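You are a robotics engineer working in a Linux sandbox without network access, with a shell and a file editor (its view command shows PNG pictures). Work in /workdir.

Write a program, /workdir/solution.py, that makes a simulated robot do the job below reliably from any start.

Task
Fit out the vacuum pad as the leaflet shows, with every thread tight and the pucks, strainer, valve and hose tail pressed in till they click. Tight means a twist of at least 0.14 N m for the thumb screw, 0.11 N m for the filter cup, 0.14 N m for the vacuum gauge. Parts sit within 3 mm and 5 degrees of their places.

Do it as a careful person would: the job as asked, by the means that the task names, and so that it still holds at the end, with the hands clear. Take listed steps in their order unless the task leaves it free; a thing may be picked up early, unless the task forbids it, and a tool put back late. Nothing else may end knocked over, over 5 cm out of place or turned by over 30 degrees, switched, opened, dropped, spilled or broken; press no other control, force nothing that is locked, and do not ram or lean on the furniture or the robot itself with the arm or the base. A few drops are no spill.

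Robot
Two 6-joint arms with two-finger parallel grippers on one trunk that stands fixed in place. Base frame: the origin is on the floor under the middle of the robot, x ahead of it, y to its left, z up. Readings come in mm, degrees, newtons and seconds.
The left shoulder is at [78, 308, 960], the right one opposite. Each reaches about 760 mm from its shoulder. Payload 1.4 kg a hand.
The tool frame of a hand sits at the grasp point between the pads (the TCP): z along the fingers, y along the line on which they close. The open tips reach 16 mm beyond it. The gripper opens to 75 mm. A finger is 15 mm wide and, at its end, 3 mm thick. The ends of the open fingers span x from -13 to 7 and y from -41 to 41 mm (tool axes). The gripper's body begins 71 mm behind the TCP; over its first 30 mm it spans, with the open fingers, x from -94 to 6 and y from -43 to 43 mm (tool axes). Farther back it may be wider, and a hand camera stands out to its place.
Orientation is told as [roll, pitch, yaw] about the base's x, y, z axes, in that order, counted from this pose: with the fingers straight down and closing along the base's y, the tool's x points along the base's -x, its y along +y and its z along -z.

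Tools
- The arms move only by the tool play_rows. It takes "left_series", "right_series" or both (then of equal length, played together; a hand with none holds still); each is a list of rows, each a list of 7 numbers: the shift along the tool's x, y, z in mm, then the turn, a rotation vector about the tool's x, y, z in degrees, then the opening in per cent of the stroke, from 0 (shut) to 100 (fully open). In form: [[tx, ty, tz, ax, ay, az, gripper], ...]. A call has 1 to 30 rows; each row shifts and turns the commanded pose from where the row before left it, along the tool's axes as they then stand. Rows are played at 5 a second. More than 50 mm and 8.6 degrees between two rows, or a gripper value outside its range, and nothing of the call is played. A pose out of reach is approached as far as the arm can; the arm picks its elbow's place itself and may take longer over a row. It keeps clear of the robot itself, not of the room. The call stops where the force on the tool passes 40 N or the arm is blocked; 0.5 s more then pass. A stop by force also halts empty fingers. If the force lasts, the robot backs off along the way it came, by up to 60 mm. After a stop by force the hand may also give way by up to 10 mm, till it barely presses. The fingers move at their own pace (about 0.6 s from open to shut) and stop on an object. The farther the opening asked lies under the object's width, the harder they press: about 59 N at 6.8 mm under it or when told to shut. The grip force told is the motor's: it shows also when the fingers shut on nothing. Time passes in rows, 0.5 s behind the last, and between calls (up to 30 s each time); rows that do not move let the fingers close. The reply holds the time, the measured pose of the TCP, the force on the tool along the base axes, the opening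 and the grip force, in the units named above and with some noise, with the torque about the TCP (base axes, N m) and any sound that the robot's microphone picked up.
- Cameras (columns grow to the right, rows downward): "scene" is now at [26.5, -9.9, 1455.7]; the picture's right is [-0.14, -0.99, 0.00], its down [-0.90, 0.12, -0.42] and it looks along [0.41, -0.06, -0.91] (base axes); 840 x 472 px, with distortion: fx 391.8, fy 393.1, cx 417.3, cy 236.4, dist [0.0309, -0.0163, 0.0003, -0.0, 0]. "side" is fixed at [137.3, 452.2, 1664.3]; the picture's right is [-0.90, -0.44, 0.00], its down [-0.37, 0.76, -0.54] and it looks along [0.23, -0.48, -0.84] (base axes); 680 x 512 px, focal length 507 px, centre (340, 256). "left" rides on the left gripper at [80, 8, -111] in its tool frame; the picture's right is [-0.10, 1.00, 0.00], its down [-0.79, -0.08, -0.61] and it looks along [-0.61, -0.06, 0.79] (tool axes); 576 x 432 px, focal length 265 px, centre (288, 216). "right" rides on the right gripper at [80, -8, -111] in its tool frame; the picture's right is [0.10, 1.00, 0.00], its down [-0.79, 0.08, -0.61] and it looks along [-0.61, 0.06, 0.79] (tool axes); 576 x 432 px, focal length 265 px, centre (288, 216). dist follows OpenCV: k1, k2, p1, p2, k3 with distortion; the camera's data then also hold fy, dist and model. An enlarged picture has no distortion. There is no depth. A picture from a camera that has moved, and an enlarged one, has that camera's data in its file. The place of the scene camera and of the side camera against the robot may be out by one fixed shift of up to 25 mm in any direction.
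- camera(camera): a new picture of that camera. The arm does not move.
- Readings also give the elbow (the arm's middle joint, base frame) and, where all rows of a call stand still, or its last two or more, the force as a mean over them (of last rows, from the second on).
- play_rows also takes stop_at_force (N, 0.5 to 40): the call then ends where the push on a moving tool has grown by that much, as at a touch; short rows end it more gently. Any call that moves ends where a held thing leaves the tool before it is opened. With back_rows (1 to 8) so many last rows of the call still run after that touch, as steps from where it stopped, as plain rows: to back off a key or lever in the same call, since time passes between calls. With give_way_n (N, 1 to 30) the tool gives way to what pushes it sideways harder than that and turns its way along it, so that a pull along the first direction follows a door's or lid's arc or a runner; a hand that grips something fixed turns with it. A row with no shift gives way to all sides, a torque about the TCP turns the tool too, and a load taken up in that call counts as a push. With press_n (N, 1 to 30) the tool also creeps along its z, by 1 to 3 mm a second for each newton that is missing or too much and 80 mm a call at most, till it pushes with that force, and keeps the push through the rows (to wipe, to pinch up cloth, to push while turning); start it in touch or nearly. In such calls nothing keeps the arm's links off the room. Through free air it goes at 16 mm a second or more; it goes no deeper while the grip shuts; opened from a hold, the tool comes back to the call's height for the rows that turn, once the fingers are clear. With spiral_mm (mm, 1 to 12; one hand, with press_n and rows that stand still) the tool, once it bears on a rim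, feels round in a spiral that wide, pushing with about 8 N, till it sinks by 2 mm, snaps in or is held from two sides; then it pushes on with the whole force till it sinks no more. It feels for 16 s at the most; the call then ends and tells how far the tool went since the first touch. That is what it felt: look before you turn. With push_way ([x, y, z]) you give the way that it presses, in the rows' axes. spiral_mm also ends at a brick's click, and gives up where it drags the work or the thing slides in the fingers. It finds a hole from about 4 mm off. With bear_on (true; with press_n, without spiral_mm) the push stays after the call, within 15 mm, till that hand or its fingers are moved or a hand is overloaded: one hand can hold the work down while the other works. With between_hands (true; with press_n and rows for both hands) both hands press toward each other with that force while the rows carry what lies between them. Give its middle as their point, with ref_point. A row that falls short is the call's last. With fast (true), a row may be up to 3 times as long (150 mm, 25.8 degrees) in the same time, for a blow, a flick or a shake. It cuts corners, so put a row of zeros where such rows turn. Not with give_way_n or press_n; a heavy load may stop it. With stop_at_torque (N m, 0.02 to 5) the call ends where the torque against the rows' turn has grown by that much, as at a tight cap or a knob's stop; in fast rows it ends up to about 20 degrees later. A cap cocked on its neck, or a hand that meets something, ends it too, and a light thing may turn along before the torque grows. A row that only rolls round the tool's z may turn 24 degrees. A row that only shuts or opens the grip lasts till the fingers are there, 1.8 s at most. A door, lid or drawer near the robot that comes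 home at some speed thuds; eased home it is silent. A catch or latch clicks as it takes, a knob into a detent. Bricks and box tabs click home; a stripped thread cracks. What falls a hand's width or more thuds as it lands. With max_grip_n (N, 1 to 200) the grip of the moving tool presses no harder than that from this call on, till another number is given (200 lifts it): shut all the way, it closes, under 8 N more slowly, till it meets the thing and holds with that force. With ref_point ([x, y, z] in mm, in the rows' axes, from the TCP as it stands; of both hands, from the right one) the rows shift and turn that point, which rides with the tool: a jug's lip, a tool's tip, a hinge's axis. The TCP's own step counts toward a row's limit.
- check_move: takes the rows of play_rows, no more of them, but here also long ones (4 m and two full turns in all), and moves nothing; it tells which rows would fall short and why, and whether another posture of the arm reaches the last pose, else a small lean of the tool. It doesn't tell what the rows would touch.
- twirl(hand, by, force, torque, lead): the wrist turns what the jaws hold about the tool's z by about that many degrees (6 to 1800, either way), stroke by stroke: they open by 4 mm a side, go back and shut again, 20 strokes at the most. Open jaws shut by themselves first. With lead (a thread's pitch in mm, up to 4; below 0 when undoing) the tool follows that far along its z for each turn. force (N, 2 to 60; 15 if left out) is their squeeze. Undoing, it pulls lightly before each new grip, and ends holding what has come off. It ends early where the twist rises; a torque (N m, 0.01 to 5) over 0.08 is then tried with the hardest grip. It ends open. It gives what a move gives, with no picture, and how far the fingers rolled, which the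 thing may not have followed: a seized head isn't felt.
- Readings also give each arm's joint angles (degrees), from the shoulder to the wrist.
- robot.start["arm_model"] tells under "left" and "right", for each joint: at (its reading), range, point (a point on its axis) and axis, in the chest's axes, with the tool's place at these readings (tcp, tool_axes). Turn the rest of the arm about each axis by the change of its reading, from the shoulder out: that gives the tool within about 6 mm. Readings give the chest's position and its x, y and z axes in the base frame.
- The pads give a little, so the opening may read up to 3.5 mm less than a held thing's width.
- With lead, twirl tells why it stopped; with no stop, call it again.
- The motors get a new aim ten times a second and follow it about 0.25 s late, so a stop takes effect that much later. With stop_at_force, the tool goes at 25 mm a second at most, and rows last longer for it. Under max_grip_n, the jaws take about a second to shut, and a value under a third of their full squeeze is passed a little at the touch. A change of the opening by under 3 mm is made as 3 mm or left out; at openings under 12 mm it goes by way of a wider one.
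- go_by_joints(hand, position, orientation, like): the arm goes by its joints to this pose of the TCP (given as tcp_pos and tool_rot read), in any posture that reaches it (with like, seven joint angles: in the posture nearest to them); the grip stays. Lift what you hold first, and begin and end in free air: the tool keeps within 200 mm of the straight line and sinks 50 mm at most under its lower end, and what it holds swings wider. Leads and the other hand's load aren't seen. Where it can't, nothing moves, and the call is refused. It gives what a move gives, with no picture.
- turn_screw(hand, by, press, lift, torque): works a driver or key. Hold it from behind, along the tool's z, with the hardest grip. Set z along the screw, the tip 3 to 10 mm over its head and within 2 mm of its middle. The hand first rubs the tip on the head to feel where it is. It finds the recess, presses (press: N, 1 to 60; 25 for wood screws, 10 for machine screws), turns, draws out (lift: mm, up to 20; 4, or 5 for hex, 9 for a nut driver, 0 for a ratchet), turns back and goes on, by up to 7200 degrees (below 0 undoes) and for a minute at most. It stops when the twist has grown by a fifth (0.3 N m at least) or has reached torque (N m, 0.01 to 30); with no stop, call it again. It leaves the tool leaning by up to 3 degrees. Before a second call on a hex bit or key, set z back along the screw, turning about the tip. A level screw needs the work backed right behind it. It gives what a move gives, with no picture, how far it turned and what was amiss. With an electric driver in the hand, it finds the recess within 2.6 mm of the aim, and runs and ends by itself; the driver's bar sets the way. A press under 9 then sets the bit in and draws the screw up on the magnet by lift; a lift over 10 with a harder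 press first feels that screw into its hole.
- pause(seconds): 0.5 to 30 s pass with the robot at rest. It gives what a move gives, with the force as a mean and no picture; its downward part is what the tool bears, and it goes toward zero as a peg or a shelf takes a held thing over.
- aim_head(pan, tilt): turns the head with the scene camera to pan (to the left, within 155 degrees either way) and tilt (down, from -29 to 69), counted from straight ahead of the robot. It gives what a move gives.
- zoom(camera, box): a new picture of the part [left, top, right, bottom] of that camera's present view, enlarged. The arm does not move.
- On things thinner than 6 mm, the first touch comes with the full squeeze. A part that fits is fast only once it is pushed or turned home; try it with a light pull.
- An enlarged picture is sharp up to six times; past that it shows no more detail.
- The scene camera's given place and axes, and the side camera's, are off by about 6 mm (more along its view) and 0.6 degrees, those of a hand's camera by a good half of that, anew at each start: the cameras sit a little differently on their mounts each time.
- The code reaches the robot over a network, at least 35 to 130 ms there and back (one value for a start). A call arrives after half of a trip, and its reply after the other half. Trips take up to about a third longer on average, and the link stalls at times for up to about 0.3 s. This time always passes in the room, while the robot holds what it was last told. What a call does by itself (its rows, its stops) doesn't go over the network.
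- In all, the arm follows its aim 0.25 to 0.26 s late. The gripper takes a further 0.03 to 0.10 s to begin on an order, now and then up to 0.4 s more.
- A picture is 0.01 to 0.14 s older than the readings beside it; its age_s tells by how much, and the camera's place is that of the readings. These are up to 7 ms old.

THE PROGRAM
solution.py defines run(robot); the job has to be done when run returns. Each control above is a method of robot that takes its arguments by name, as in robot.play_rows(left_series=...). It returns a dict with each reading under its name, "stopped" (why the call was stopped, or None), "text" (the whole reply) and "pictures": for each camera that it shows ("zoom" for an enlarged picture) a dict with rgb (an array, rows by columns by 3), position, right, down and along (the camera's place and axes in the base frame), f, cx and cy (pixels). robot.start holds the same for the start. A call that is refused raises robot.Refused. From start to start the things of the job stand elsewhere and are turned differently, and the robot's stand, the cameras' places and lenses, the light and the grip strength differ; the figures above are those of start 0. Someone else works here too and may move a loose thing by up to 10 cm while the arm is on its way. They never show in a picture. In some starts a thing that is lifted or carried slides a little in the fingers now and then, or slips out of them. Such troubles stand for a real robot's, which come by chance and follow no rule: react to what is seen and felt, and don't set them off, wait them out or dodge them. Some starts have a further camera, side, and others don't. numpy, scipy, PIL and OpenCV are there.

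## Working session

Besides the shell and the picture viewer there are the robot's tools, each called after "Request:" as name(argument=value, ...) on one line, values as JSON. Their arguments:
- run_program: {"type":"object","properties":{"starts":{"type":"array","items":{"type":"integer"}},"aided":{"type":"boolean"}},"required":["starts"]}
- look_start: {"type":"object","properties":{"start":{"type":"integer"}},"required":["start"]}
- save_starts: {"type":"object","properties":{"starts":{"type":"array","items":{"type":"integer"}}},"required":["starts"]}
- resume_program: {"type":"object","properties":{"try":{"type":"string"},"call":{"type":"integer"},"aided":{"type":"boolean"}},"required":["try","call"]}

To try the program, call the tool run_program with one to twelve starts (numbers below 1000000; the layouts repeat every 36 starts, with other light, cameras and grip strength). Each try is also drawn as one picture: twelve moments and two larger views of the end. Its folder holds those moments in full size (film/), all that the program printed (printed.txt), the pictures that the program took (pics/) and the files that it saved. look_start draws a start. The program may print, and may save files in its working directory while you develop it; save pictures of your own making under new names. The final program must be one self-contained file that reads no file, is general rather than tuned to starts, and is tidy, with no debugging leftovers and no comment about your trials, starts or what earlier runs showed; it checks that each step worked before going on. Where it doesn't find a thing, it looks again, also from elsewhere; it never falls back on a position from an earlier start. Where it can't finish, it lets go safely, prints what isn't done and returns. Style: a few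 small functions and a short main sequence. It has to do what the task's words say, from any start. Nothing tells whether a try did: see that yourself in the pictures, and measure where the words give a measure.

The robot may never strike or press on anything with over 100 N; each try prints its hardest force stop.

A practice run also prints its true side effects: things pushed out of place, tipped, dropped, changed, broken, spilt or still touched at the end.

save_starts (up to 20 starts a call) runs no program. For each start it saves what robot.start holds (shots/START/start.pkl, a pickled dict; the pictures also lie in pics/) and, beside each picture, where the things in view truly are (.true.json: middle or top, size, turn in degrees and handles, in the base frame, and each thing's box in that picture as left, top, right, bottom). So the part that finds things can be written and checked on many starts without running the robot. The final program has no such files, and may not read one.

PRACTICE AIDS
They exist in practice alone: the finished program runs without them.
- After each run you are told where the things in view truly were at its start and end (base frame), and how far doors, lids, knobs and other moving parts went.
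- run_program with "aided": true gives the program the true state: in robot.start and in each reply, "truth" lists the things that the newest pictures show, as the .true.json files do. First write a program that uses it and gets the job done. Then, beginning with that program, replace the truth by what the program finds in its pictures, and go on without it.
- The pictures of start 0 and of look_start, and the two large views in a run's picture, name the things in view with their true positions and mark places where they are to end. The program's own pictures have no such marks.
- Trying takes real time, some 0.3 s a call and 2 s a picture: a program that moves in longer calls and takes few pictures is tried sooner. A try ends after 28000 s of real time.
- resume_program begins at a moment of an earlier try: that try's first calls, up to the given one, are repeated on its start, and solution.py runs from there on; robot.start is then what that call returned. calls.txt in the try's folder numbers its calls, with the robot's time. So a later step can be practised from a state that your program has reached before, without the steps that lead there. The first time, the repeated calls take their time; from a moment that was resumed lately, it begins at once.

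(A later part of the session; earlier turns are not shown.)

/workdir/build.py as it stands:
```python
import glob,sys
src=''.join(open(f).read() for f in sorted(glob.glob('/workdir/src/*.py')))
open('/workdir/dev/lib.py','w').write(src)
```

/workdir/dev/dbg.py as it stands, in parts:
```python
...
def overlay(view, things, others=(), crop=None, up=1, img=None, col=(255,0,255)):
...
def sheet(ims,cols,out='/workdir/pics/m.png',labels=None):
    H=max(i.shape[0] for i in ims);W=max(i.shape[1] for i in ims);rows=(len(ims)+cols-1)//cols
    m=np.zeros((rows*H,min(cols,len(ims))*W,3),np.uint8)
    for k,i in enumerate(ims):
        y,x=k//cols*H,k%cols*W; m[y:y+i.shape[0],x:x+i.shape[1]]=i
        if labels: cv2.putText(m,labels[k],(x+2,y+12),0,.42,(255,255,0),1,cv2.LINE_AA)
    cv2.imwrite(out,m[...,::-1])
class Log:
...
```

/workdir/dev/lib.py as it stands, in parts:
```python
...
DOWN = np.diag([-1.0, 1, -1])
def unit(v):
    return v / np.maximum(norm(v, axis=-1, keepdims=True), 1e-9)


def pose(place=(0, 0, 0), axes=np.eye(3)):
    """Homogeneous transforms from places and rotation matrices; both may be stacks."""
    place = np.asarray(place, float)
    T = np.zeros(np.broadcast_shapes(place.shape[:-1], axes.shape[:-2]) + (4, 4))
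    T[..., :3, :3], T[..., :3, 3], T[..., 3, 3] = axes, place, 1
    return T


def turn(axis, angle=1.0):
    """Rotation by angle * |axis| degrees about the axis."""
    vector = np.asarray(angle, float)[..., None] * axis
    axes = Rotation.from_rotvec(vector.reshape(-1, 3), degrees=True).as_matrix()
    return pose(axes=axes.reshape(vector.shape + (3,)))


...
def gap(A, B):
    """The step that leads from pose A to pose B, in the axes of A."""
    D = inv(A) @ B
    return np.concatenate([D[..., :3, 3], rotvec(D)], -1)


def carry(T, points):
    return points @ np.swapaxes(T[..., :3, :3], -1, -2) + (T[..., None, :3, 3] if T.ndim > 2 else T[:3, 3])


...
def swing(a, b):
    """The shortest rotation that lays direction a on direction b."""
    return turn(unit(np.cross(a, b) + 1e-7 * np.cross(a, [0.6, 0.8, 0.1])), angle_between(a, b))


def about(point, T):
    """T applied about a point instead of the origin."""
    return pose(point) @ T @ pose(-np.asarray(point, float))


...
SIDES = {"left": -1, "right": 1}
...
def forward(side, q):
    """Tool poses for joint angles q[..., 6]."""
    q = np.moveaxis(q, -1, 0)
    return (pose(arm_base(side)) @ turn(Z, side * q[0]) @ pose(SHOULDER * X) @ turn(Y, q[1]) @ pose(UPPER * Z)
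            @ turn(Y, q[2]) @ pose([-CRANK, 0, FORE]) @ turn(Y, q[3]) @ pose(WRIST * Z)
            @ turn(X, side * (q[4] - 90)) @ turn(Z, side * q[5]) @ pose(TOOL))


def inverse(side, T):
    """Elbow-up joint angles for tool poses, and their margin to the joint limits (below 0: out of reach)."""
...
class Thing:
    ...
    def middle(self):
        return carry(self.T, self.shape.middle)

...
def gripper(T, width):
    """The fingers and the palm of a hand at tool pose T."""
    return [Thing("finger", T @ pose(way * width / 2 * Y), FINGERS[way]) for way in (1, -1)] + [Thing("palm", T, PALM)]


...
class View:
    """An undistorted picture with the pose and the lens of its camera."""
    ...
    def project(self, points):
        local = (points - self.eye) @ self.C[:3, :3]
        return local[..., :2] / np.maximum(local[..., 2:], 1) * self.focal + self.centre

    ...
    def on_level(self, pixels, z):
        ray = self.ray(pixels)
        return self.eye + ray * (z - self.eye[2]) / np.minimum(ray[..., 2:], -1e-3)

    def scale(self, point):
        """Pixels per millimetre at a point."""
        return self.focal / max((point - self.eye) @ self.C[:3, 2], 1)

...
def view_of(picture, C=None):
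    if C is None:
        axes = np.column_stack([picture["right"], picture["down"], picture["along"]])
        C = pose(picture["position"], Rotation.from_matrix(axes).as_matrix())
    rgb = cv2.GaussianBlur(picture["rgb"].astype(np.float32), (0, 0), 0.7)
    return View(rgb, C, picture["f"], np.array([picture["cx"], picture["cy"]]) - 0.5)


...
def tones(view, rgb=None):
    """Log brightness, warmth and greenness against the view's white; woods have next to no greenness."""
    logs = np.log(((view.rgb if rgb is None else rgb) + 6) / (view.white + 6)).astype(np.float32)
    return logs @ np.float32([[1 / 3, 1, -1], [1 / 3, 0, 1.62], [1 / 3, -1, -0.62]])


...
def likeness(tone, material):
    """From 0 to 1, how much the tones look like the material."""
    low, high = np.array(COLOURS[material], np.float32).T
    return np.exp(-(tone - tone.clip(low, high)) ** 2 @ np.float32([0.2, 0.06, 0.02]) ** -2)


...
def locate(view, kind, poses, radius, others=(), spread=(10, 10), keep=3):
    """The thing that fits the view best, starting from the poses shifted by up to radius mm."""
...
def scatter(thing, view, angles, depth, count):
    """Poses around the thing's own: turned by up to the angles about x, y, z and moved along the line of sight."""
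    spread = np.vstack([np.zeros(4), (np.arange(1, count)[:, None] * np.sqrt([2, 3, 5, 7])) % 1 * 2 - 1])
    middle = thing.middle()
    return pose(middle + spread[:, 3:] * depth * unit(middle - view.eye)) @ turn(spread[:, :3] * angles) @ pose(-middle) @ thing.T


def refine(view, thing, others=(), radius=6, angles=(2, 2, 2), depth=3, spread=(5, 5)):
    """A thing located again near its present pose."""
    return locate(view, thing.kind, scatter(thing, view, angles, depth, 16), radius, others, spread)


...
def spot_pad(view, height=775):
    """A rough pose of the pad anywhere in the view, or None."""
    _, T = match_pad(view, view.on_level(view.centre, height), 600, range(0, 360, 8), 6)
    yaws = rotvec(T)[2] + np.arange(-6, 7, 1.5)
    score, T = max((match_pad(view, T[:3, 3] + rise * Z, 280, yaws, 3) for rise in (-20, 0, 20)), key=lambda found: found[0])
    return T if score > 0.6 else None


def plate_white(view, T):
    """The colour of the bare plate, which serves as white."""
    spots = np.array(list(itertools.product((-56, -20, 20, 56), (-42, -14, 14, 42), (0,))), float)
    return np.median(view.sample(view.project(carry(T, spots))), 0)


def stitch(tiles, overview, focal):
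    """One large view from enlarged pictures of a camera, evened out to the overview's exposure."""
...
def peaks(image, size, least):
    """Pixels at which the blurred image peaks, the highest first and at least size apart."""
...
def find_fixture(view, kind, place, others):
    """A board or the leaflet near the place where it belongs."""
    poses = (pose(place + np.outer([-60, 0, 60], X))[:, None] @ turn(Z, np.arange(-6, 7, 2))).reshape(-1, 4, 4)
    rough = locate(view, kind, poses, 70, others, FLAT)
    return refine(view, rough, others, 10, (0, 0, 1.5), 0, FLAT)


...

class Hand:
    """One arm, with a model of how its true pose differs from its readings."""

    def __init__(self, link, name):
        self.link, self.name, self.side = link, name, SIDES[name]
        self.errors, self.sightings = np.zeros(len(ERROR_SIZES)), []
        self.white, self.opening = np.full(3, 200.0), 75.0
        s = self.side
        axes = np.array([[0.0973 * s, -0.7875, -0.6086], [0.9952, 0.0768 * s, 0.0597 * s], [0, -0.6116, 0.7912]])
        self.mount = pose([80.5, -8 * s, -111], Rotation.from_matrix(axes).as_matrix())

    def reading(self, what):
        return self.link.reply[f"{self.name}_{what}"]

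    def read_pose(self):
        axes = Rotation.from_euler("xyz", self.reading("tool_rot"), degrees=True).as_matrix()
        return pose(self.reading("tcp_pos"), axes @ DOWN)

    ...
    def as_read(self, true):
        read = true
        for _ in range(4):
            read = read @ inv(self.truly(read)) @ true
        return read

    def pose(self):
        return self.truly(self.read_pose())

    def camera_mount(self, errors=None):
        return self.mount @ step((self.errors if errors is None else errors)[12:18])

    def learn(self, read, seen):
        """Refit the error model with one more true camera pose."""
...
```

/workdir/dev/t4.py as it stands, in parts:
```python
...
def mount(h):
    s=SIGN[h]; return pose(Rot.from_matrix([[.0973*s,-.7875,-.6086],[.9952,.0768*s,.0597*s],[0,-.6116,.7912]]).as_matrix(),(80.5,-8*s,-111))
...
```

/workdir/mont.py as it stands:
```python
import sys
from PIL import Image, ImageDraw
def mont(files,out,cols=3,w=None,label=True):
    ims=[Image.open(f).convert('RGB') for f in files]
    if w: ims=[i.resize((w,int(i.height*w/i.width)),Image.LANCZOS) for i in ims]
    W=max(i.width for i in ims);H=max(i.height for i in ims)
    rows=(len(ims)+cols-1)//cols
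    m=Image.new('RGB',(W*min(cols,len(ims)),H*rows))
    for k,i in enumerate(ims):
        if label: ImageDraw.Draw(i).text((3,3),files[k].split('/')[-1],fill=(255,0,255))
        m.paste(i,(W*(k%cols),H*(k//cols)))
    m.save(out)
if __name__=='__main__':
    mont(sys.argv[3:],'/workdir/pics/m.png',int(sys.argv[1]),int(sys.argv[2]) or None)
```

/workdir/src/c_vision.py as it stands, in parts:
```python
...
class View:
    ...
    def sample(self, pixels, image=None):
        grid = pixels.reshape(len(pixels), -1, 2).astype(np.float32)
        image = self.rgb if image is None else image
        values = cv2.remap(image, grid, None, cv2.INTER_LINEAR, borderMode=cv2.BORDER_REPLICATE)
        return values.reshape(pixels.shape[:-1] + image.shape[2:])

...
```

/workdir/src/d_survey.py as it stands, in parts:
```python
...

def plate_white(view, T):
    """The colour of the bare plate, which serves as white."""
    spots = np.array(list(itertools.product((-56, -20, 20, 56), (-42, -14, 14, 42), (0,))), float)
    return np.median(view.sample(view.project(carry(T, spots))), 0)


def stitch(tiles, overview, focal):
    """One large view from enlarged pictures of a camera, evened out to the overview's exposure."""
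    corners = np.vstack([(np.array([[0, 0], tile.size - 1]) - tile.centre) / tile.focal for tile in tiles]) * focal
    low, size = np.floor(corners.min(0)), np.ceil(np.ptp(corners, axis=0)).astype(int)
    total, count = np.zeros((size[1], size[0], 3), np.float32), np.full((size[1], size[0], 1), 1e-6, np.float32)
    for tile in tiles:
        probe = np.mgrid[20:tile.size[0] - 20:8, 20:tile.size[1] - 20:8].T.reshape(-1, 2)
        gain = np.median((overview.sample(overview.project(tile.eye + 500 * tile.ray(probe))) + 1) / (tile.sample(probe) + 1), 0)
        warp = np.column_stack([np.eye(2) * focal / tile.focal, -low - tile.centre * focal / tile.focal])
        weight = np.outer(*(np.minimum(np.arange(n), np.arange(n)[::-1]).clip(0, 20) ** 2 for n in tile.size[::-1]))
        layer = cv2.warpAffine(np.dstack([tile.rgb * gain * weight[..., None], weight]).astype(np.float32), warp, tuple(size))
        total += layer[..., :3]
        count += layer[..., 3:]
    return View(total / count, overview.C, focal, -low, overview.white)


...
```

View /workdir/pics/m.png

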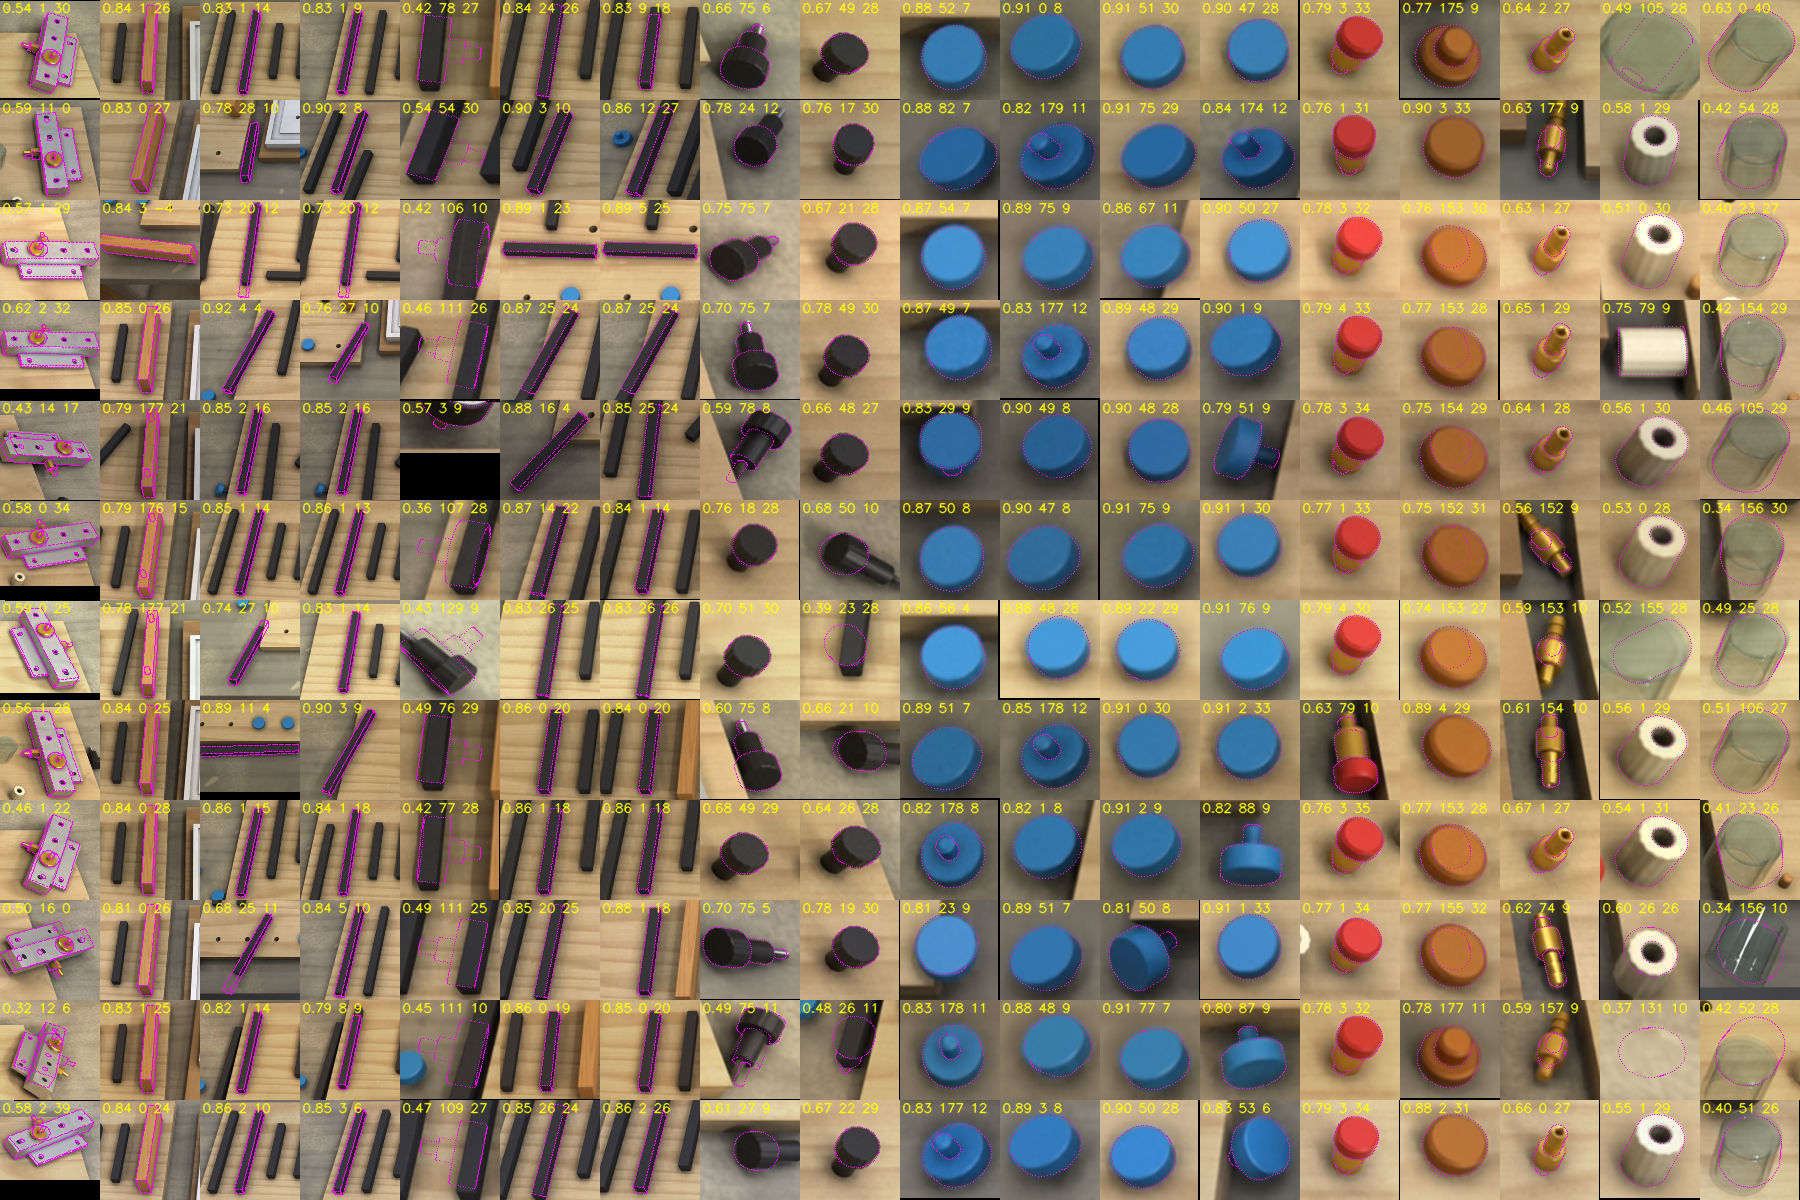

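```bash
cd /workdir && python3 - <<'E'
s=open('src/e_arm.py').read()
s=s.replace('''class Hand:''','''class Link:
    """The robot, with its latest readings."""

    def __init__(self, robot):
        self.robot, self.reply = robot, robot.start

    def call(self, control, **arguments):
        reply = getattr(self.robot, control)(**arguments)
        if "left_tcp_pos" in reply:
            self.reply = reply
        return reply

    def zoom(self, camera, middle, width, size):
        """An enlarged picture about a pixel, kept within a picture of that size."""
        extent = np.minimum(np.rint(width * size / size[0]), size)
        corner = np.rint(np.clip(middle - extent / 2, 0, size - extent))
        return self.call("zoom", camera=camera, box=[int(k) for k in (*corner, *(corner + extent))])["pictures"]["zoom"]


class Hand:''')
s=s.replace('''        self.white, self.opening = np.full(3, 200.0), 75.0
''','''        self.white, self.opening = np.full(3, 200.0), 75.0
        self.lens = view_of(link.robot.start["pictures"][name])
''')
s+='''    def joints(self):
        return np.delete(self.reading("joint angles"), 2)

    def fingers(self):
        return gripper(self.pose(), self.reading("grip_width"))[:2]

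    def look(self, point=None, half=0):
        """A view from the hand's camera, enlarged to half mm around the point if one is given."""
        C = self.pose() @ self.camera_mount()
        if point is None:
            picture = self.link.call("camera", camera=self.name)["pictures"][self.name]
        else:
            whole = View(self.lens.rgb, C, self.lens.focal, self.lens.centre)
            width = max(2 * half * whole.scale(point) * 1.4, whole.size[0] / 6)
            picture = self.link.zoom(self.name, whole.project(point), width, whole.size)
        view = view_of(picture, C)
        view.white = self.white
        return view

    def play(self, reads, **options):
        """Move on by the steps between these poses as read; the first stands for the present pose."""
        rows = [[*map(float, row), min(100, self.opening / 0.75)] for row in gap(reads[:-1], reads[1:])]
        for start in range(0, len(rows), 30):
            reply = self.link.call("play_rows", **{f"{self.name}_series": rows[start:start + 30]}, **options)
            if reply["stopped"]:
                break
        return reply

    def line(self, target, pace=45, rest=0, **options):
        """Go straight to a true pose with at most pace mm to a row, then stand for some rows."""
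        here = self.read_pose()
        way = gap(here, self.as_read(target))
        count = int(max(norm(way[:3]) / pace, norm(way[3:]) / 8)) + 1
        shares = np.minimum(np.arange(count + rest + 1) / count, 1)[:, None]
        return self.play(here @ pose(shares * way[:3]) @ turn(shares * way[3:]), **options)

    def arc(self, target, rest=0):
        """Go to a true pose with all joints turning evenly."""
        here, goal = self.read_pose(), self.as_read(target)
        start, end = self.joints(), inverse(self.side, goal)[0]
        fine = forward(self.side, np.linspace(start, end, 41))
        longest = gap(fine[:-1], fine[1:])
        count = int(40 * max(norm(longest[:, :3], axis=1).max() / 47, norm(longest[:, 3:], axis=1).max() / 8.2)) + 1
        path = forward(self.side, np.linspace(start, end, count + 1))
        return self.play(np.concatenate([[here], path[1:]] + [path[-1:]] * rest))


'''
open('src/e_arm.py','w').write(s)
E
python3 build.py
cat > dev/ex.py <<'E'
import sys,time; sys.path.insert(0,'/workdir/dev')
from lib import *
from dbg import *
np.set_printoptions(precision=2,suppress=True,linewidth=200)
def park(h):
    h.link.call('go_by_joints',hand=h.name,position=[150,-480*h.side,1000],orientation=[0,0,0])
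def survey(link):
    link.call('aim_head',pan=0,tilt=56)
    raw=view_of(link.call('camera',camera='scene')['pictures']['scene'])
    o=view_of(link.zoom('scene',raw.centre,raw.size[0],raw.size)); T=spot_pad(o)
    mid=carry(T,np.array([14,-48,-37.]))
    u=raw.project(mid+np.array([[x,y,0] for x in (-250,300) for y in (-540,540)])); lo=np.maximum(u.min(0),0);hi=np.minimum(u.max(0),raw.size)
    ext=raw.size*raw.focal/1500; n=np.ceil((hi-lo-8)/(ext-8)).astype(int)
    tiles=[view_of(link.zoom('scene',np.array([x,y]),ext[0],raw.size)) for y in np.linspace(lo[1]+ext[1]/2,hi[1]-ext[1]/2,n[1]) for x in np.linspace(lo[0]+ext[0]/2,hi[0]-ext[0]/2,n[0])]
    v=stitch(tiles,o,1500); v.white=plate_white(v,T)
    pad=refine(v,Thing('pad',T),radius=14,angles=(.5,.5,2),depth=16,spread=(10,1)); pad=refine(v,pad,radius=4,angles=(.2,.2,.5),depth=4,spread=(10,1))
    L=about(v.eye,swing(pad.T[:3,2],Z)); v=View(v.rgb,L@v.C,v.focal,v.centre,v.white); pad.T=L@pad.T
    o=View(o.rgb,v.C,o.focal,o.centre,v.white)
    print('pad',pad.middle(),pad.quality,n)
    return v,o,pad
BODY=np.vstack([carry(t.T,t.shape.corners) for t in gripper(np.eye(4),75)])
def views(h,point,pad,count,dist=(190,250),tilt=25,low=60):
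    rng=np.random.default_rng(0); n=3000
    R=turn(rng.uniform(-1,1,(n,3))*[tilt,tilt,0])@turn(Z,rng.uniform(-180,180,n))@pose(axes=DOWN)
    aim=h.mount[:3,3]+rng.uniform(*dist,(n,1))*(h.mount[:3,:3]@unit(np.array([0,-.3,1])))
    T=pose(point)@R@pose(-aim); q,m=inverse(h.side,T); P=carry(T,BODY)
    ok=(m>6)&(P[...,2].min(1)>pad.T[2,3]+low)&((P[...,0]-(P[...,2]-740)*.55).max(1)<pad.middle()[0]+160)
    T,q=T[ok],q[ok]; pick=[norm(q-h.joints(),axis=1).argmin()]
    for _ in range(count-1): pick.append(np.min([norm((q-q[i])*[2,1,1,1,1.5,.6],axis=1) for i in pick],0).argmax())
    order=[pick.pop(0)]
    while pick: order.append(pick.pop(int(np.argmin([abs(q[i]-q[order[-1]]).max() for i in pick]))))
    return T[order]
def joints_to(h,T):
    r=h.as_read(T); q=inverse(h.side,r)[0]
    h.link.call('go_by_joints',hand=h.name,position=r[:3,3].tolist(),orientation=Rotation.from_matrix(r[:3,:3]@DOWN).as_euler('xyz',degrees=True).tolist(),like=np.insert(q,2,0).tolist())
    h.link.call('pause',seconds=.5)
def calibrate(h,pad,count=9):
    for n,T in enumerate(views(h,pad.middle()+18*Z,pad,count)):
        joints_to(h,T); v=h.look(); seen=Thing('pad',pad.T)
        if n<4: seen=locate(v,'pad',scatter(seen,v,6,20,40),40,h.fingers())
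        seen=refine(v,seen,h.fingers(),10,2,5,(10,10))
        if seen.quality>.6: h.learn(h.read_pose(),pad.T@inv(seen.T)@v.C); h.white=200*unit(plate_white(v,seen.T))*3**.5
        print(' cal',round(seen.quality,2),seen.middle()-pad.middle(),end=';')
    print('\n',h.errors)
E
cat > solution.py <<'E'
import sys; sys.path.insert(0,'/workdir/dev')
from ex import *
def run(robot):
    R=Log(robot,False); link=Link(R); H={k:Hand(link,k) for k in SIDES}
    for h in H.values(): park(h)
    v,o,pad=survey(link); h=H['right']; calibrate(h,pad)
    z0=pad.T[2,3]-37; m=pad.middle()*[1,1,0]+z0*Z
    B=find_fixture(v,'right board',m-285*Y,[pad])
    P=v.on_level(np.mgrid[:v.size[0],:v.size[1]].T,z0+10); d=P-m
    free=(abs(d[...,0])<190)&(d[...,1]<-135)&(d[...,1]>-520); t=tones(v); out=[]
    pts=[]
    for mat,size,n in (('red',8,1),('brass',14,4),('bronze',10,1),('black',14,3),('cream',9,1),('clear',20,1)):
        for u in itertools.islice(peaks(likeness(t,mat)*free,size*2*1.8,.1),n):
            p=v.on_level(u,z0+25)
            if all(norm(p-q)>25 for _,q in pts): pts.append((mat,p))
    for mat,p in pts:
        try: Ts=views(h,p,pad,3,(165,185),35,30)
        except Exception as e: print('no view',mat,p); continue
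        for T in Ts:
            joints_to(h,T); out.append((mat,p,h.look(p,45),h.look(p,110),h.pose()))
    # fine positioning
    T=views(h,pad.middle()+18*Z,pad,1,(200,220),5)[0]; joints_to(h,T)
    for k in range(4):
        tgt=pose(np.random.default_rng(k).normal(size=3)*6)@T
        for i in range(7):
            h.line(tgt,rest=1); print(gap(tgt,h.pose()))
        for i in range(2): link.call('pause',seconds=2); print(' p',gap(tgt,h.pose()))
    F=[]
    for w in (75,40,20,0):
        h.opening=w; h.line(h.pose(),rest=5); F.append((h.look(carry(h.pose(),np.array([0,0,5.])),45),h.pose(),h.reading('grip_width')))
    for x in out:
        for vv in x[2:4]: vv.rgb=vv.rgb.astype(np.float16)
    pickle.dump((v,pad.T,B.T,out,F),open('close.pkl','wb'))
    print(link.reply['time'],R.n)
E
```

```text
(no output)
```

Request:
run_program(starts=[7], aided=true)

```text
start 7: the program ran to its end; ended at 157 s after 192 calls; force stops 0; side effects: none; picture: runs/011_start7/film.png
truly, at the start (base frame, mm): vacuum pad middle [461.0, -81.0, 758.0], turned -92.0 degrees; long seal strip middle [278.0, 178.0, 746.0], turned -178.0 degrees; long seal strip middle [454.0, 299.0, 764.0], turned -105.0 degrees; short seal strip middle [460.0, 192.0, 764.0], turned -90.0 degrees; short seal strip middle [460.0, 148.0, 764.0], turned -90.0 degrees; wooden fence middle [460.0, 100.0, 770.0], turned 0.0 degrees; manifold block middle [460.0, -411.0, 778.0], turned -90.0 degrees; filter cartridge middle [378.0, -333.0, 770.0], turned -167.0 degrees; thumb screw middle [464.0, -502.0, 748.0], turned -51.0 degrees; thumb screw middle [274.0, -450.0, 748.0], turned -133.0 degrees; bronze strainer middle [320.0, -345.0, 758.0], turned -90.0 degrees;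 support puck middle [294.0, 353.0, 748.0], turned 150.0 degrees; support puck middle [339.0, 339.0, 748.0], turned -33.0 degrees; support puck middle [320.0, 165.0, 757.0], turned -90.0 degrees; support puck middle [320.0, 115.0, 757.0], turned -90.0 degrees; filter cup middle [459.0, -325.0, 778.0], turned 38.0 degrees
truly, at the end (base frame, mm): vacuum pad middle [461.0, -81.0, 758.0], turned -92.0 degrees; long seal strip middle [278.0, 178.0, 746.0], turned -178.0 degrees; long seal strip middle [454.0, 299.0, 764.0], turned -105.0 degrees; short seal strip middle [460.0, 192.0, 764.0], turned -90.0 degrees; short seal strip middle [460.0, 148.0, 764.0], turned -90.0 degrees; wooden fence middle [460.0, 100.0, 770.0], turned 0.0 degrees; manifold block middle [460.0, -411.0, 778.0], turned -90.0 degrees; filter cartridge middle [378.0, -333.0, 770.0], turned -167.0 degrees; thumb screw middle [464.0, -502.0, 748.0], turned -51.0 degrees; thumb screw middle [274.0, -450.0, 748.0], turned -133.0 degrees; bronze strainer middle [320.0, -345.0, 758.0], turned -90.0 degrees; support puck middle [294.0, 353.0, 748.0], turned 150.0 degrees; support puck middle [339.0, 339.0, 748.0], turned -33.0 degrees; support puck middle [320.0, 165.0, 757.0], turned -90.0 degrees; support puck middle [320.0, 115.0, 757.0], turned -90.0 degrees; filter cup middle [459.0, -325.0, 778.0], turned 38.0 degrees
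pad [458.92 -69.15 751.37] 0.9105727499717591 [3 2]
 cal 0.34 [ 1.41 -7.33  5.43]; cal 0.48 [  0.4  -14.88   7.88]; cal 0.34 [-4.73 -8.99 10.35]; cal 0.41 [ -2.49 -13.83   1.47]; cal 0.28 [8.64 5.26 2.67]; cal 0.38 [6.62 2.31 4.31]; cal 0.36 [ 3.02  2.77 -1.41]; cal 0.33 [7.56 2.49 2.01]; cal 0.36 [-0.94  3.95  4.95];
 [0. 0. 0. 0. 0. 0. 0. 0. 0. 0. 0. 0. 0. 0. 0. 0. 0. 0. 0. 0. 0. 0.]
[-0.82  1.35  4.09 -0.37 -0.2  -0.25]
[-0.03  1.86  1.92 -0.66  0.01 -0.07]
[ 0.38  1.14 -0.55 -0.26  0.02  0.03]
[ 0.47 -0.53 -1.81  0.14  0.12  0.02]
[ 0.31 -1.8  -1.79  0.44  0.11 -0.08]
[ 0.39 -1.72 -1.6   0.44  0.22  0.01]
[ 0.53 -1.57 -1.52  0.44  0.12  0.02]
 p [ 0.46 -1.5  -1.52  0.44  0.12  0.02]
 p [ 0.53 -1.58 -1.62  0.44  0.13  0.12]
[ 1.63  1.9  -4.32  0.43  0.   -0.17]
[ 1.15 -1.01 -0.24  0.15  0.04  0.23]
[-0.26 -1.12  0.01  0.04  0.03  0.13]
[-0.33 -0.08 -0.28 -0.16 -0.08  0.04]
[ 0.32 -0.26  0.12 -0.06 -0.07  0.14]
[-0.25 -0.4   0.05 -0.06  0.02  0.03]
[-0.54  1.1   1.74 -0.26 -0.09 -0.06]
 p [-0.39  1.24  1.82 -0.26 -0.09 -0.06]
 p [-0.46  1.32  1.91 -0.26 -0.09 -0.06]
[-3.05 -0.01  4.26 -0.87 -0.11 -0.36]
[0.62 0.74 1.07 0.04 0.03 0.13]
[0.55 0.66 0.98 0.04 0.03 0.13]
[0.19 0.59 0.89 0.04 0.03 0.13]
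[ 0.06  1.43  0.82 -0.27  0.   -0.17]
[-0.11  0.82  0.28 -0.17  0.   -0.17]
[-0.04  0.74  0.18 -0.17  0.   -0.17]
 p [-0.05  0.44  0.01 -0.07  0.   -0.17]
 p [ 0.    0.46 -0.6  -0.07  0.   -0.17]
[-0.75 -1.7  -1.1   0.65  0.16  0.42]
[-0.16 -1.34 -2.66  0.34  0.13  0.12]
[ 0.06 -1.28 -2.67  0.33  0.09 -0.28]
[ 0.57 -0.89 -2.32  0.23  0.   -0.17]
[ 0.36 -0.81 -2.22  0.23  0.   -0.17]
[-0.05 -0.77 -1.81  0.14  0.12  0.02]
[-0.55 -0.56 -1.81  0.24 -0.18  0.05]
 p [-0.47 -0.47 -1.62  0.14 -0.18  0.05]
 p [-0.46 -0.31 -1.43  0.14 -0.18  0.05]
157.1 192
```

```bash
cd /workdir && ls runs/011_start7/pics | head -40 | tr '\n' ' '; python3 mont.py 4 400 $(ls runs/011_start7/pics/*_right.png | sed -n 2,5p)
cat > solution.py <<'E'
import sys; sys.path.insert(0,'/workdir/dev')
from ex import *
def run(robot):
    R=Log(robot,False); link=Link(R); H={k:Hand(link,k) for k in SIDES}
    park(H['left']); h=H['right']; out=[]
    for T in (pose([440,-150,850],DOWN)@turn(Z,40),):
        joints_to(h,T); q0=inverse(1,T)[0]; cur=q0.copy()
        def go(qs,tag):
            nonlocal cur
            h.play(forward(1,np.array([cur]+list(qs)))); cur=qs[-1].copy(); out.append((tag,link.reply['time'],cur-q0,inverse(1,h.read_pose())[0]-q0,h.reading('ft_force')))
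        for s in [1]*8+[-1]*16+[1]*10: go([cur+s*.2*np.array([1,-1,1,1,1,1])],'tri')
        for k in range(4): link.call('pause',seconds=3); out.append(('pause',link.reply['time'],cur-q0,inverse(1,h.read_pose())[0]-q0,h.reading('ft_force')))
        rng=np.random.default_rng(0)
        for name,amps in (('none',[0]),('d1',[1.2,-1,.8,-.6,.45,-.3,.15,0]),('d2',[1,1,-.8,-.8,.6,.6,-.45,-.45,.3,.3,-.15,-.15,0]),('same',[-1.5,-1.5,-1,-.5,0])):
            for k in range(5):
                go([q0+rng.normal(size=6)*1.2]*2,'away')
                go([q0+a*np.ones(6) for a in amps],name)
    pickle.dump(out,open('fr.pkl','wb'))
E
```

```text
000_left.json 000_left.png 000_right.json 000_right.png 000_scene.json 000_scene.png 000_side.json 000_side.png 004_scene.json 004_scene.png 005_zoom.json 005_zoom.png 006_zoom.json 006_zoom.png 007_zoom.json 007_zoom.png 008_zoom.json 008_zoom.png 009_zoom.json 009_zoom.png 010_zoom.json 010_zoom.png 011_zoom.json 011_zoom.png 014_right.json 014_right.png 018_right.json 018_right.png 021_right.json 021_right.png 025_right.json 025_right.png 028_right.json 028_right.png 032_right.json 032_right.png 035_right.json 035_right.png 039_right.json 039_right.png 
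```

View /workdir/pics/m.png

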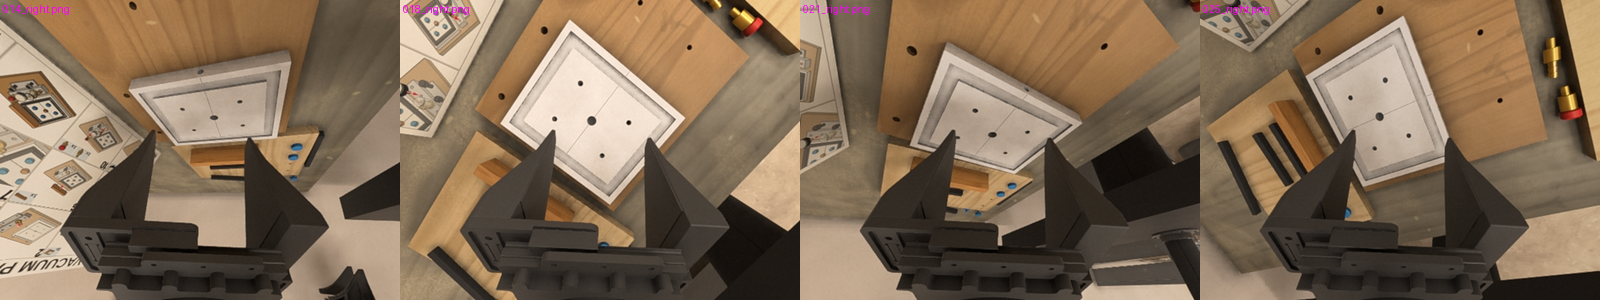

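Request:
run_program(starts=[7], aided=true)

```text
start 7: the program ran to its end; ended at 103 s after 81 calls; force stops 0; side effects: none; picture: runs/012_start7/film.png
truly, at the start (base frame, mm): vacuum pad middle [461.0, -81.0, 758.0], turned -92.0 degrees; long seal strip middle [278.0, 178.0, 746.0], turned -178.0 degrees; long seal strip middle [454.0, 299.0, 764.0], turned -105.0 degrees; short seal strip middle [460.0, 192.0, 764.0], turned -90.0 degrees; short seal strip middle [460.0, 148.0, 764.0], turned -90.0 degrees; wooden fence middle [460.0, 100.0, 770.0], turned 0.0 degrees; manifold block middle [460.0, -411.0, 778.0], turned -90.0 degrees; filter cartridge middle [378.0, -333.0, 770.0], turned -167.0 degrees; thumb screw middle [464.0, -502.0, 748.0], turned -51.0 degrees; thumb screw middle [274.0, -450.0, 748.0], turned -133.0 degrees; bronze strainer middle [320.0, -345.0, 758.0], turned -90.0 degrees; support puck middle [294.0, 353.0, 748.0], turned 150.0 degrees; support puck middle [339.0, 339.0, 748.0], turned -33.0 degrees; support puck middle [320.0, 165.0, 757.0], turned -90.0 degrees; support puck middle [320.0, 115.0, 757.0], turned -90.0 degrees; filter cup middle [459.0, -325.0, 778.0], turned 38.0 degrees
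truly, at the end (base frame, mm): vacuum pad middle [461.0, -81.0, 758.0], turned -92.0 degrees; long seal strip middle [278.0, 178.0, 746.0], turned -178.0 degrees; long seal strip middle [454.0, 299.0, 764.0], turned -105.0 degrees; short seal strip middle [460.0, 192.0, 764.0], turned -90.0 degrees; short seal strip middle [460.0, 148.0, 764.0], turned -90.0 degrees; wooden fence middle [460.0, 100.0, 770.0], turned 0.0 degrees; manifold block middle [460.0, -411.0, 778.0], turned -90.0 degrees; filter cartridge middle [378.0, -333.0, 770.0], turned -167.0 degrees; thumb screw middle [464.0, -502.0, 748.0], turned -51.0 degrees; thumb screw middle [274.0, -450.0, 748.0], turned -133.0 degrees; bronze strainer middle [320.0, -345.0, 758.0], turned -90.0 degrees; support puck middle [294.0, 353.0, 748.0], turned 150.0 degrees; support puck middle [339.0, 339.0, 748.0], turned -33.0 degrees; support puck middle [320.0, 165.0, 757.0], turned -90.0 degrees; support puck middle [320.0, 115.0, 757.0], turned -90.0 degrees; filter cup middle [459.0, -325.0, 778.0], turned 38.0 degrees
```

```bash
cd /workdir && python3 - <<'E'
import pickle,numpy as np,glob
np.set_printoptions(precision=2,suppress=True,linewidth=200)
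o=pickle.load(open(sorted(glob.glob('runs/*/fr.pkl'))[-1],'rb'))
for t,tm,c,m,f in o:
    if t!='away': print(t,tm,round(c[0],1),m if t in('tri','pause') else m-c)
E
```

```text
tri 4.8 0.2 [-0.12 -0.41  0.33  0.48 -0.22 -0.32]
tri 5.5 0.4 [ 0.15 -0.55  0.56  0.33  0.22 -0.15]
tri 6.3 0.6 [ 0.4  -0.51  0.54  0.39  0.27  0.4 ]
tri 7.1 0.8 [ 0.48 -0.55  0.61  0.47  0.47  0.48]
tri 7.9 1.0 [ 0.66 -0.6   1.33  0.39  0.49  0.46]
tri 8.7 1.2 [ 0.86 -0.55  1.26  0.49  0.9   0.57]
tri 9.4 1.4 [ 1.07 -0.76  1.51  0.99  0.99  1.18]
tri 10.2 1.6 [ 1.28 -0.71  1.43  1.18  1.31  1.3 ]
tri 11.0 1.4 [ 1.35 -0.74  1.49  1.14  1.31  1.38]
tri 11.7 1.2 [ 1.21 -0.66  1.36  1.25  1.23  1.33]
tri 12.5 1.0 [ 1.08 -0.66  1.12  1.27  1.21  1.3 ]
tri 13.3 0.8 [ 0.9  -0.68  1.1   1.01  0.91  1.22]
tri 14.0 0.6 [ 0.77 -0.59  0.76  1.12  0.94  1.08]
tri 14.9 0.4 [ 0.52 -0.64  0.62  0.66  0.66  0.53]
tri 15.8 0.2 [ 0.43 -0.64  0.37  0.55  0.66  0.53]
tri 16.6 0.0 [ 0.38 -0.53  0.22  0.6   0.66  0.49]
tri 17.3 -0.2 [ 0.07 -0.63  0.36  0.03  0.2   0.26]
tri 18.1 -0.4 [-0.06 -0.28 -0.03  0.06  0.2   0.14]
tri 18.9 -0.6 [-0.33 -0.17 -0.09 -0.43 -0.22 -0.03]
tri 19.6 -0.8 [-0.47 -0.11 -0.11 -0.48 -0.22 -0.07]
tri 20.4 -1.0 [-0.75  0.2  -0.28 -0.91 -0.68 -0.74]
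tri 21.2 -1.2 [-0.92  0.34 -0.33 -1.   -0.68 -0.91]
tri 21.9 -1.4 [-1.37  0.77 -0.95 -1.19 -1.19 -1.26]
tri 22.7 -1.6 [-1.42  1.04 -1.22 -1.18 -1.19 -1.3 ]
tri 23.5 -1.4 [-1.39  0.96 -1.17 -1.21 -1.11 -1.27]
tri 24.2 -1.2 [-1.27  0.93 -1.05 -1.3  -1.11 -1.25]
tri 25.0 -1.0 [-1.09  1.01 -1.11 -0.79 -0.99 -1.18]
tri 25.8 -0.8 [-1.02  0.89 -0.74 -0.98 -1.07 -1.21]
tri 26.6 -0.6 [-0.79  0.99 -0.89 -0.75 -0.82 -1.09]
tri 27.3 -0.4 [-0.71  0.85 -0.59 -0.78 -0.84 -1.01]
tri 28.1 -0.2 [-0.62  0.88 -0.47 -0.55 -0.69 -0.51]
tri 28.9 0.0 [-0.32  0.56  0.23 -0.51 -0.41 -0.42]
tri 29.7 0.2 [ 0.04  0.55  0.23 -0.28 -0.03 -0.16]
tri 30.4 0.4 [ 0.16  0.43  0.35 -0.36 -0.08 -0.04]
pause 34.0 0.4 [ 0.17  0.38  0.43 -0.39 -0.08 -0.04]
pause 37.6 0.4 [ 0.19  0.34  0.48 -0.4  -0.08 -0.02]
pause 41.2 0.4 [ 0.22  0.4   0.37 -0.27 -0.03  0.02]
pause 44.8 0.4 [ 0.26  0.34  0.45 -0.29 -0.03  0.06]
none 46.5 0.0 [ 0.07  0.39  0.06  0.04 -0.39  0.06]
none 48.3 0.0 [ 0.37  0.48 -0.43 -0.44 -0.14  0.17]
none 50.0 0.0 [-0.38  0.5  -0.38 -0.47 -0.   -0.18]
none 51.8 0.0 [ 0.04  0.48 -0.19  0.54 -0.17  0.24]
none 53.6 0.0 [ 0.37  0.47 -0.14 -0.36 -0.14  0.17]
d1 56.8 0.0 [-0.13  0.42  0.17  0.13 -0.   -0.03]
d1 59.9 0.0 [ 0.25  0.13  0.45 -0.08 -0.03  0.35]
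d1 63.0 0.0 [ 0.14  0.36 -0.4   0.32 -0.06  0.14]
d1 66.2 0.0 [ 0.03  0.63  0.15 -0.01 -0.08  0.03]
d1 69.3 0.0 [ 0.04  0.22  0.37 -0.09 -0.03  0.04]
d2 73.5 0.0 [ 0.09  0.18 -0.1  -0.02 -0.08  0.19]
d2 77.7 0.0 [ 0.06  0.42 -0.03 -0.11 -0.06 -0.04]
d2 81.8 0.0 [ 0.03  0.39  0.09  0.15 -0.06 -0.07]
d2 85.9 0.0 [-0.13  0.53  0.04 -0.1  -0.17 -0.24]
d2 90.1 0.0 [-0.    0.45  0.1   0.26  0.05  0.1 ]
same 92.6 0.0 [-0.23 -0.31 -0.19 -0.44 -0.39 -0.43]
same 95.2 0.0 [-0.3  -0.52 -0.07 -0.54 -0.29 -0.7 ]
same 97.7 0.0 [-0.33 -0.85 -0.46 -0.32 -0.26 -0.54]
same 100.2 0.0 [-0.26  0.08 -1.13  0.03 -0.45 -0.46]
same 102.8 0.0 [-0.32 -0.71 -0.21 -0.49 -0.6  -0.62]
```

```bash
cd /workdir
python3 - <<'E'
s=open('/workdir/src/d_survey.py').read()
a=s.index('def plate_white'); b=s.index('def stitch')
s=s[:a]+'''def plate_white(view, T):
    """The colour of the bare plate, which serves as white."""
    rgb = view.sample(view.project(carry(T, np.mgrid[-60:61:6, -48:49:6, :1].reshape(3, -1).T)))
    return np.median(rgb[rgb[:, 2] >= np.percentile(rgb[:, 2], 40)], 0)


'''+s[b:]
open('/workdir/src/d_survey.py','w').write(s)
s=open('/workdir/dev/ex.py').read()
s=s.replace("seen=Thing('pad',pad.T)\n","seen=Thing('pad',pad.T); v.white=plate_white(v,pad.T)\n")
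open('/workdir/dev/ex.py','w').write(s)
E
python3 build.py
cp runs/011_start7/solution.py . ; python3 - <<'E'
s=open('/workdir/solution.py').read()
a=s.index('    for k in range(4):'); b=s.index('    F=[]')
open('/workdir/solution.py','w').write(s[:a]+s[b:])
E
```

```text
(no output)
```

Request:
run_program(starts=[7], aided=true)

```text
start 7: the program ran to its end; ended at 111 s after 156 calls; force stops 0; side effects: none; picture: runs/013_start7/film.png
truly, at the start (base frame, mm): vacuum pad middle [461.0, -81.0, 758.0], turned -92.0 degrees; long seal strip middle [278.0, 178.0, 746.0], turned -178.0 degrees; long seal strip middle [454.0, 299.0, 764.0], turned -105.0 degrees; short seal strip middle [460.0, 192.0, 764.0], turned -90.0 degrees; short seal strip middle [460.0, 148.0, 764.0], turned -90.0 degrees; wooden fence middle [460.0, 100.0, 770.0], turned 0.0 degrees; manifold block middle [460.0, -411.0, 778.0], turned -90.0 degrees; filter cartridge middle [378.0, -333.0, 770.0], turned -167.0 degrees; thumb screw middle [464.0, -502.0, 748.0], turned -51.0 degrees; thumb screw middle [274.0, -450.0, 748.0], turned -133.0 degrees; bronze strainer middle [320.0, -345.0, 758.0], turned -90.0 degrees; support puck middle [294.0, 353.0, 748.0], turned 150.0 degrees; support puck middle [339.0, 339.0, 748.0], turned -33.0 degrees; support puck middle [320.0, 165.0, 757.0], turned -90.0 degrees; support puck middle [320.0, 115.0, 757.0], turned -90.0 degrees; filter cup middle [459.0, -325.0, 778.0], turned 38.0 degrees
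truly, at the end (base frame, mm): vacuum pad middle [461.0, -81.0, 758.0], turned -92.0 degrees; long seal strip middle [278.0, 178.0, 746.0], turned -178.0 degrees; long seal strip middle [454.0, 299.0, 764.0], turned -105.0 degrees; short seal strip middle [460.0, 192.0, 764.0], turned -90.0 degrees; short seal strip middle [460.0, 148.0, 764.0], turned -90.0 degrees; wooden fence middle [460.0, 100.0, 770.0], turned 0.0 degrees; manifold block middle [460.0, -411.0, 778.0], turned -90.0 degrees; filter cartridge middle [378.0, -333.0, 770.0], turned -167.0 degrees; thumb screw middle [464.0, -502.0, 748.0], turned -51.0 degrees; thumb screw middle [274.0, -450.0, 748.0], turned -133.0 degrees; bronze strainer middle [320.0, -345.0, 758.0], turned -90.0 degrees; support puck middle [294.0, 353.0, 748.0], turned 150.0 degrees; support puck middle [339.0, 339.0, 748.0], turned -33.0 degrees; support puck middle [320.0, 165.0, 757.0], turned -90.0 degrees; support puck middle [320.0, 115.0, 757.0], turned -90.0 degrees; filter cup middle [459.0, -325.0, 778.0], turned 38.0 degrees
pad [458.89 -69.19 751.35] 0.9087649520327068 [3 2]
 cal 0.73 [ 1.41 -7.27  5.37]; cal 0.84 [-1.92 -4.8   1.57]; cal 0.81 [-0.13  0.78  1.95]; cal 0.85 [-1.   -0.84  0.2 ]; cal 0.84 [ 2.32 -1.11 -0.13]; cal 0.72 [0.14 0.24 0.22]; cal 0.79 [ 0.52 -1.85  0.08]; cal 0.69 [-0.43  0.76 -0.46]; cal 0.8 [-1.07  0.85  0.51];
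 [ 0.44  0.33  0.49 -3.02 -0.5   1.41 -8.83  4.24 -4.01 -0.57 -0.29 -0.7  -0.69 -3.69 -3.64  0.43 -0.1  -0.02 -0.09 -0.03  0.67  0.21]
110.8 156
```

```bash
cd /workdir && cat > dev/u8.py <<'E'
import sys,glob; sys.path.insert(0,'/workdir/dev')
from ex import *
v,Tp,Tb,out,F=pickle.load(open(sorted(glob.glob('runs/*/close.pkl'))[-1],'rb'))
ims=[]
for mat,p,a,b,T in out:
    a.rgb=a.rgb.astype(np.float32); ims.append(overlay(a,[],crop=(p,36),up=220))
sheet(ims,9,labels=[f'{i} {o[0]}' for i,o in enumerate(out)])
E
python3 dev/u8.py
```

```text
(no output)
```

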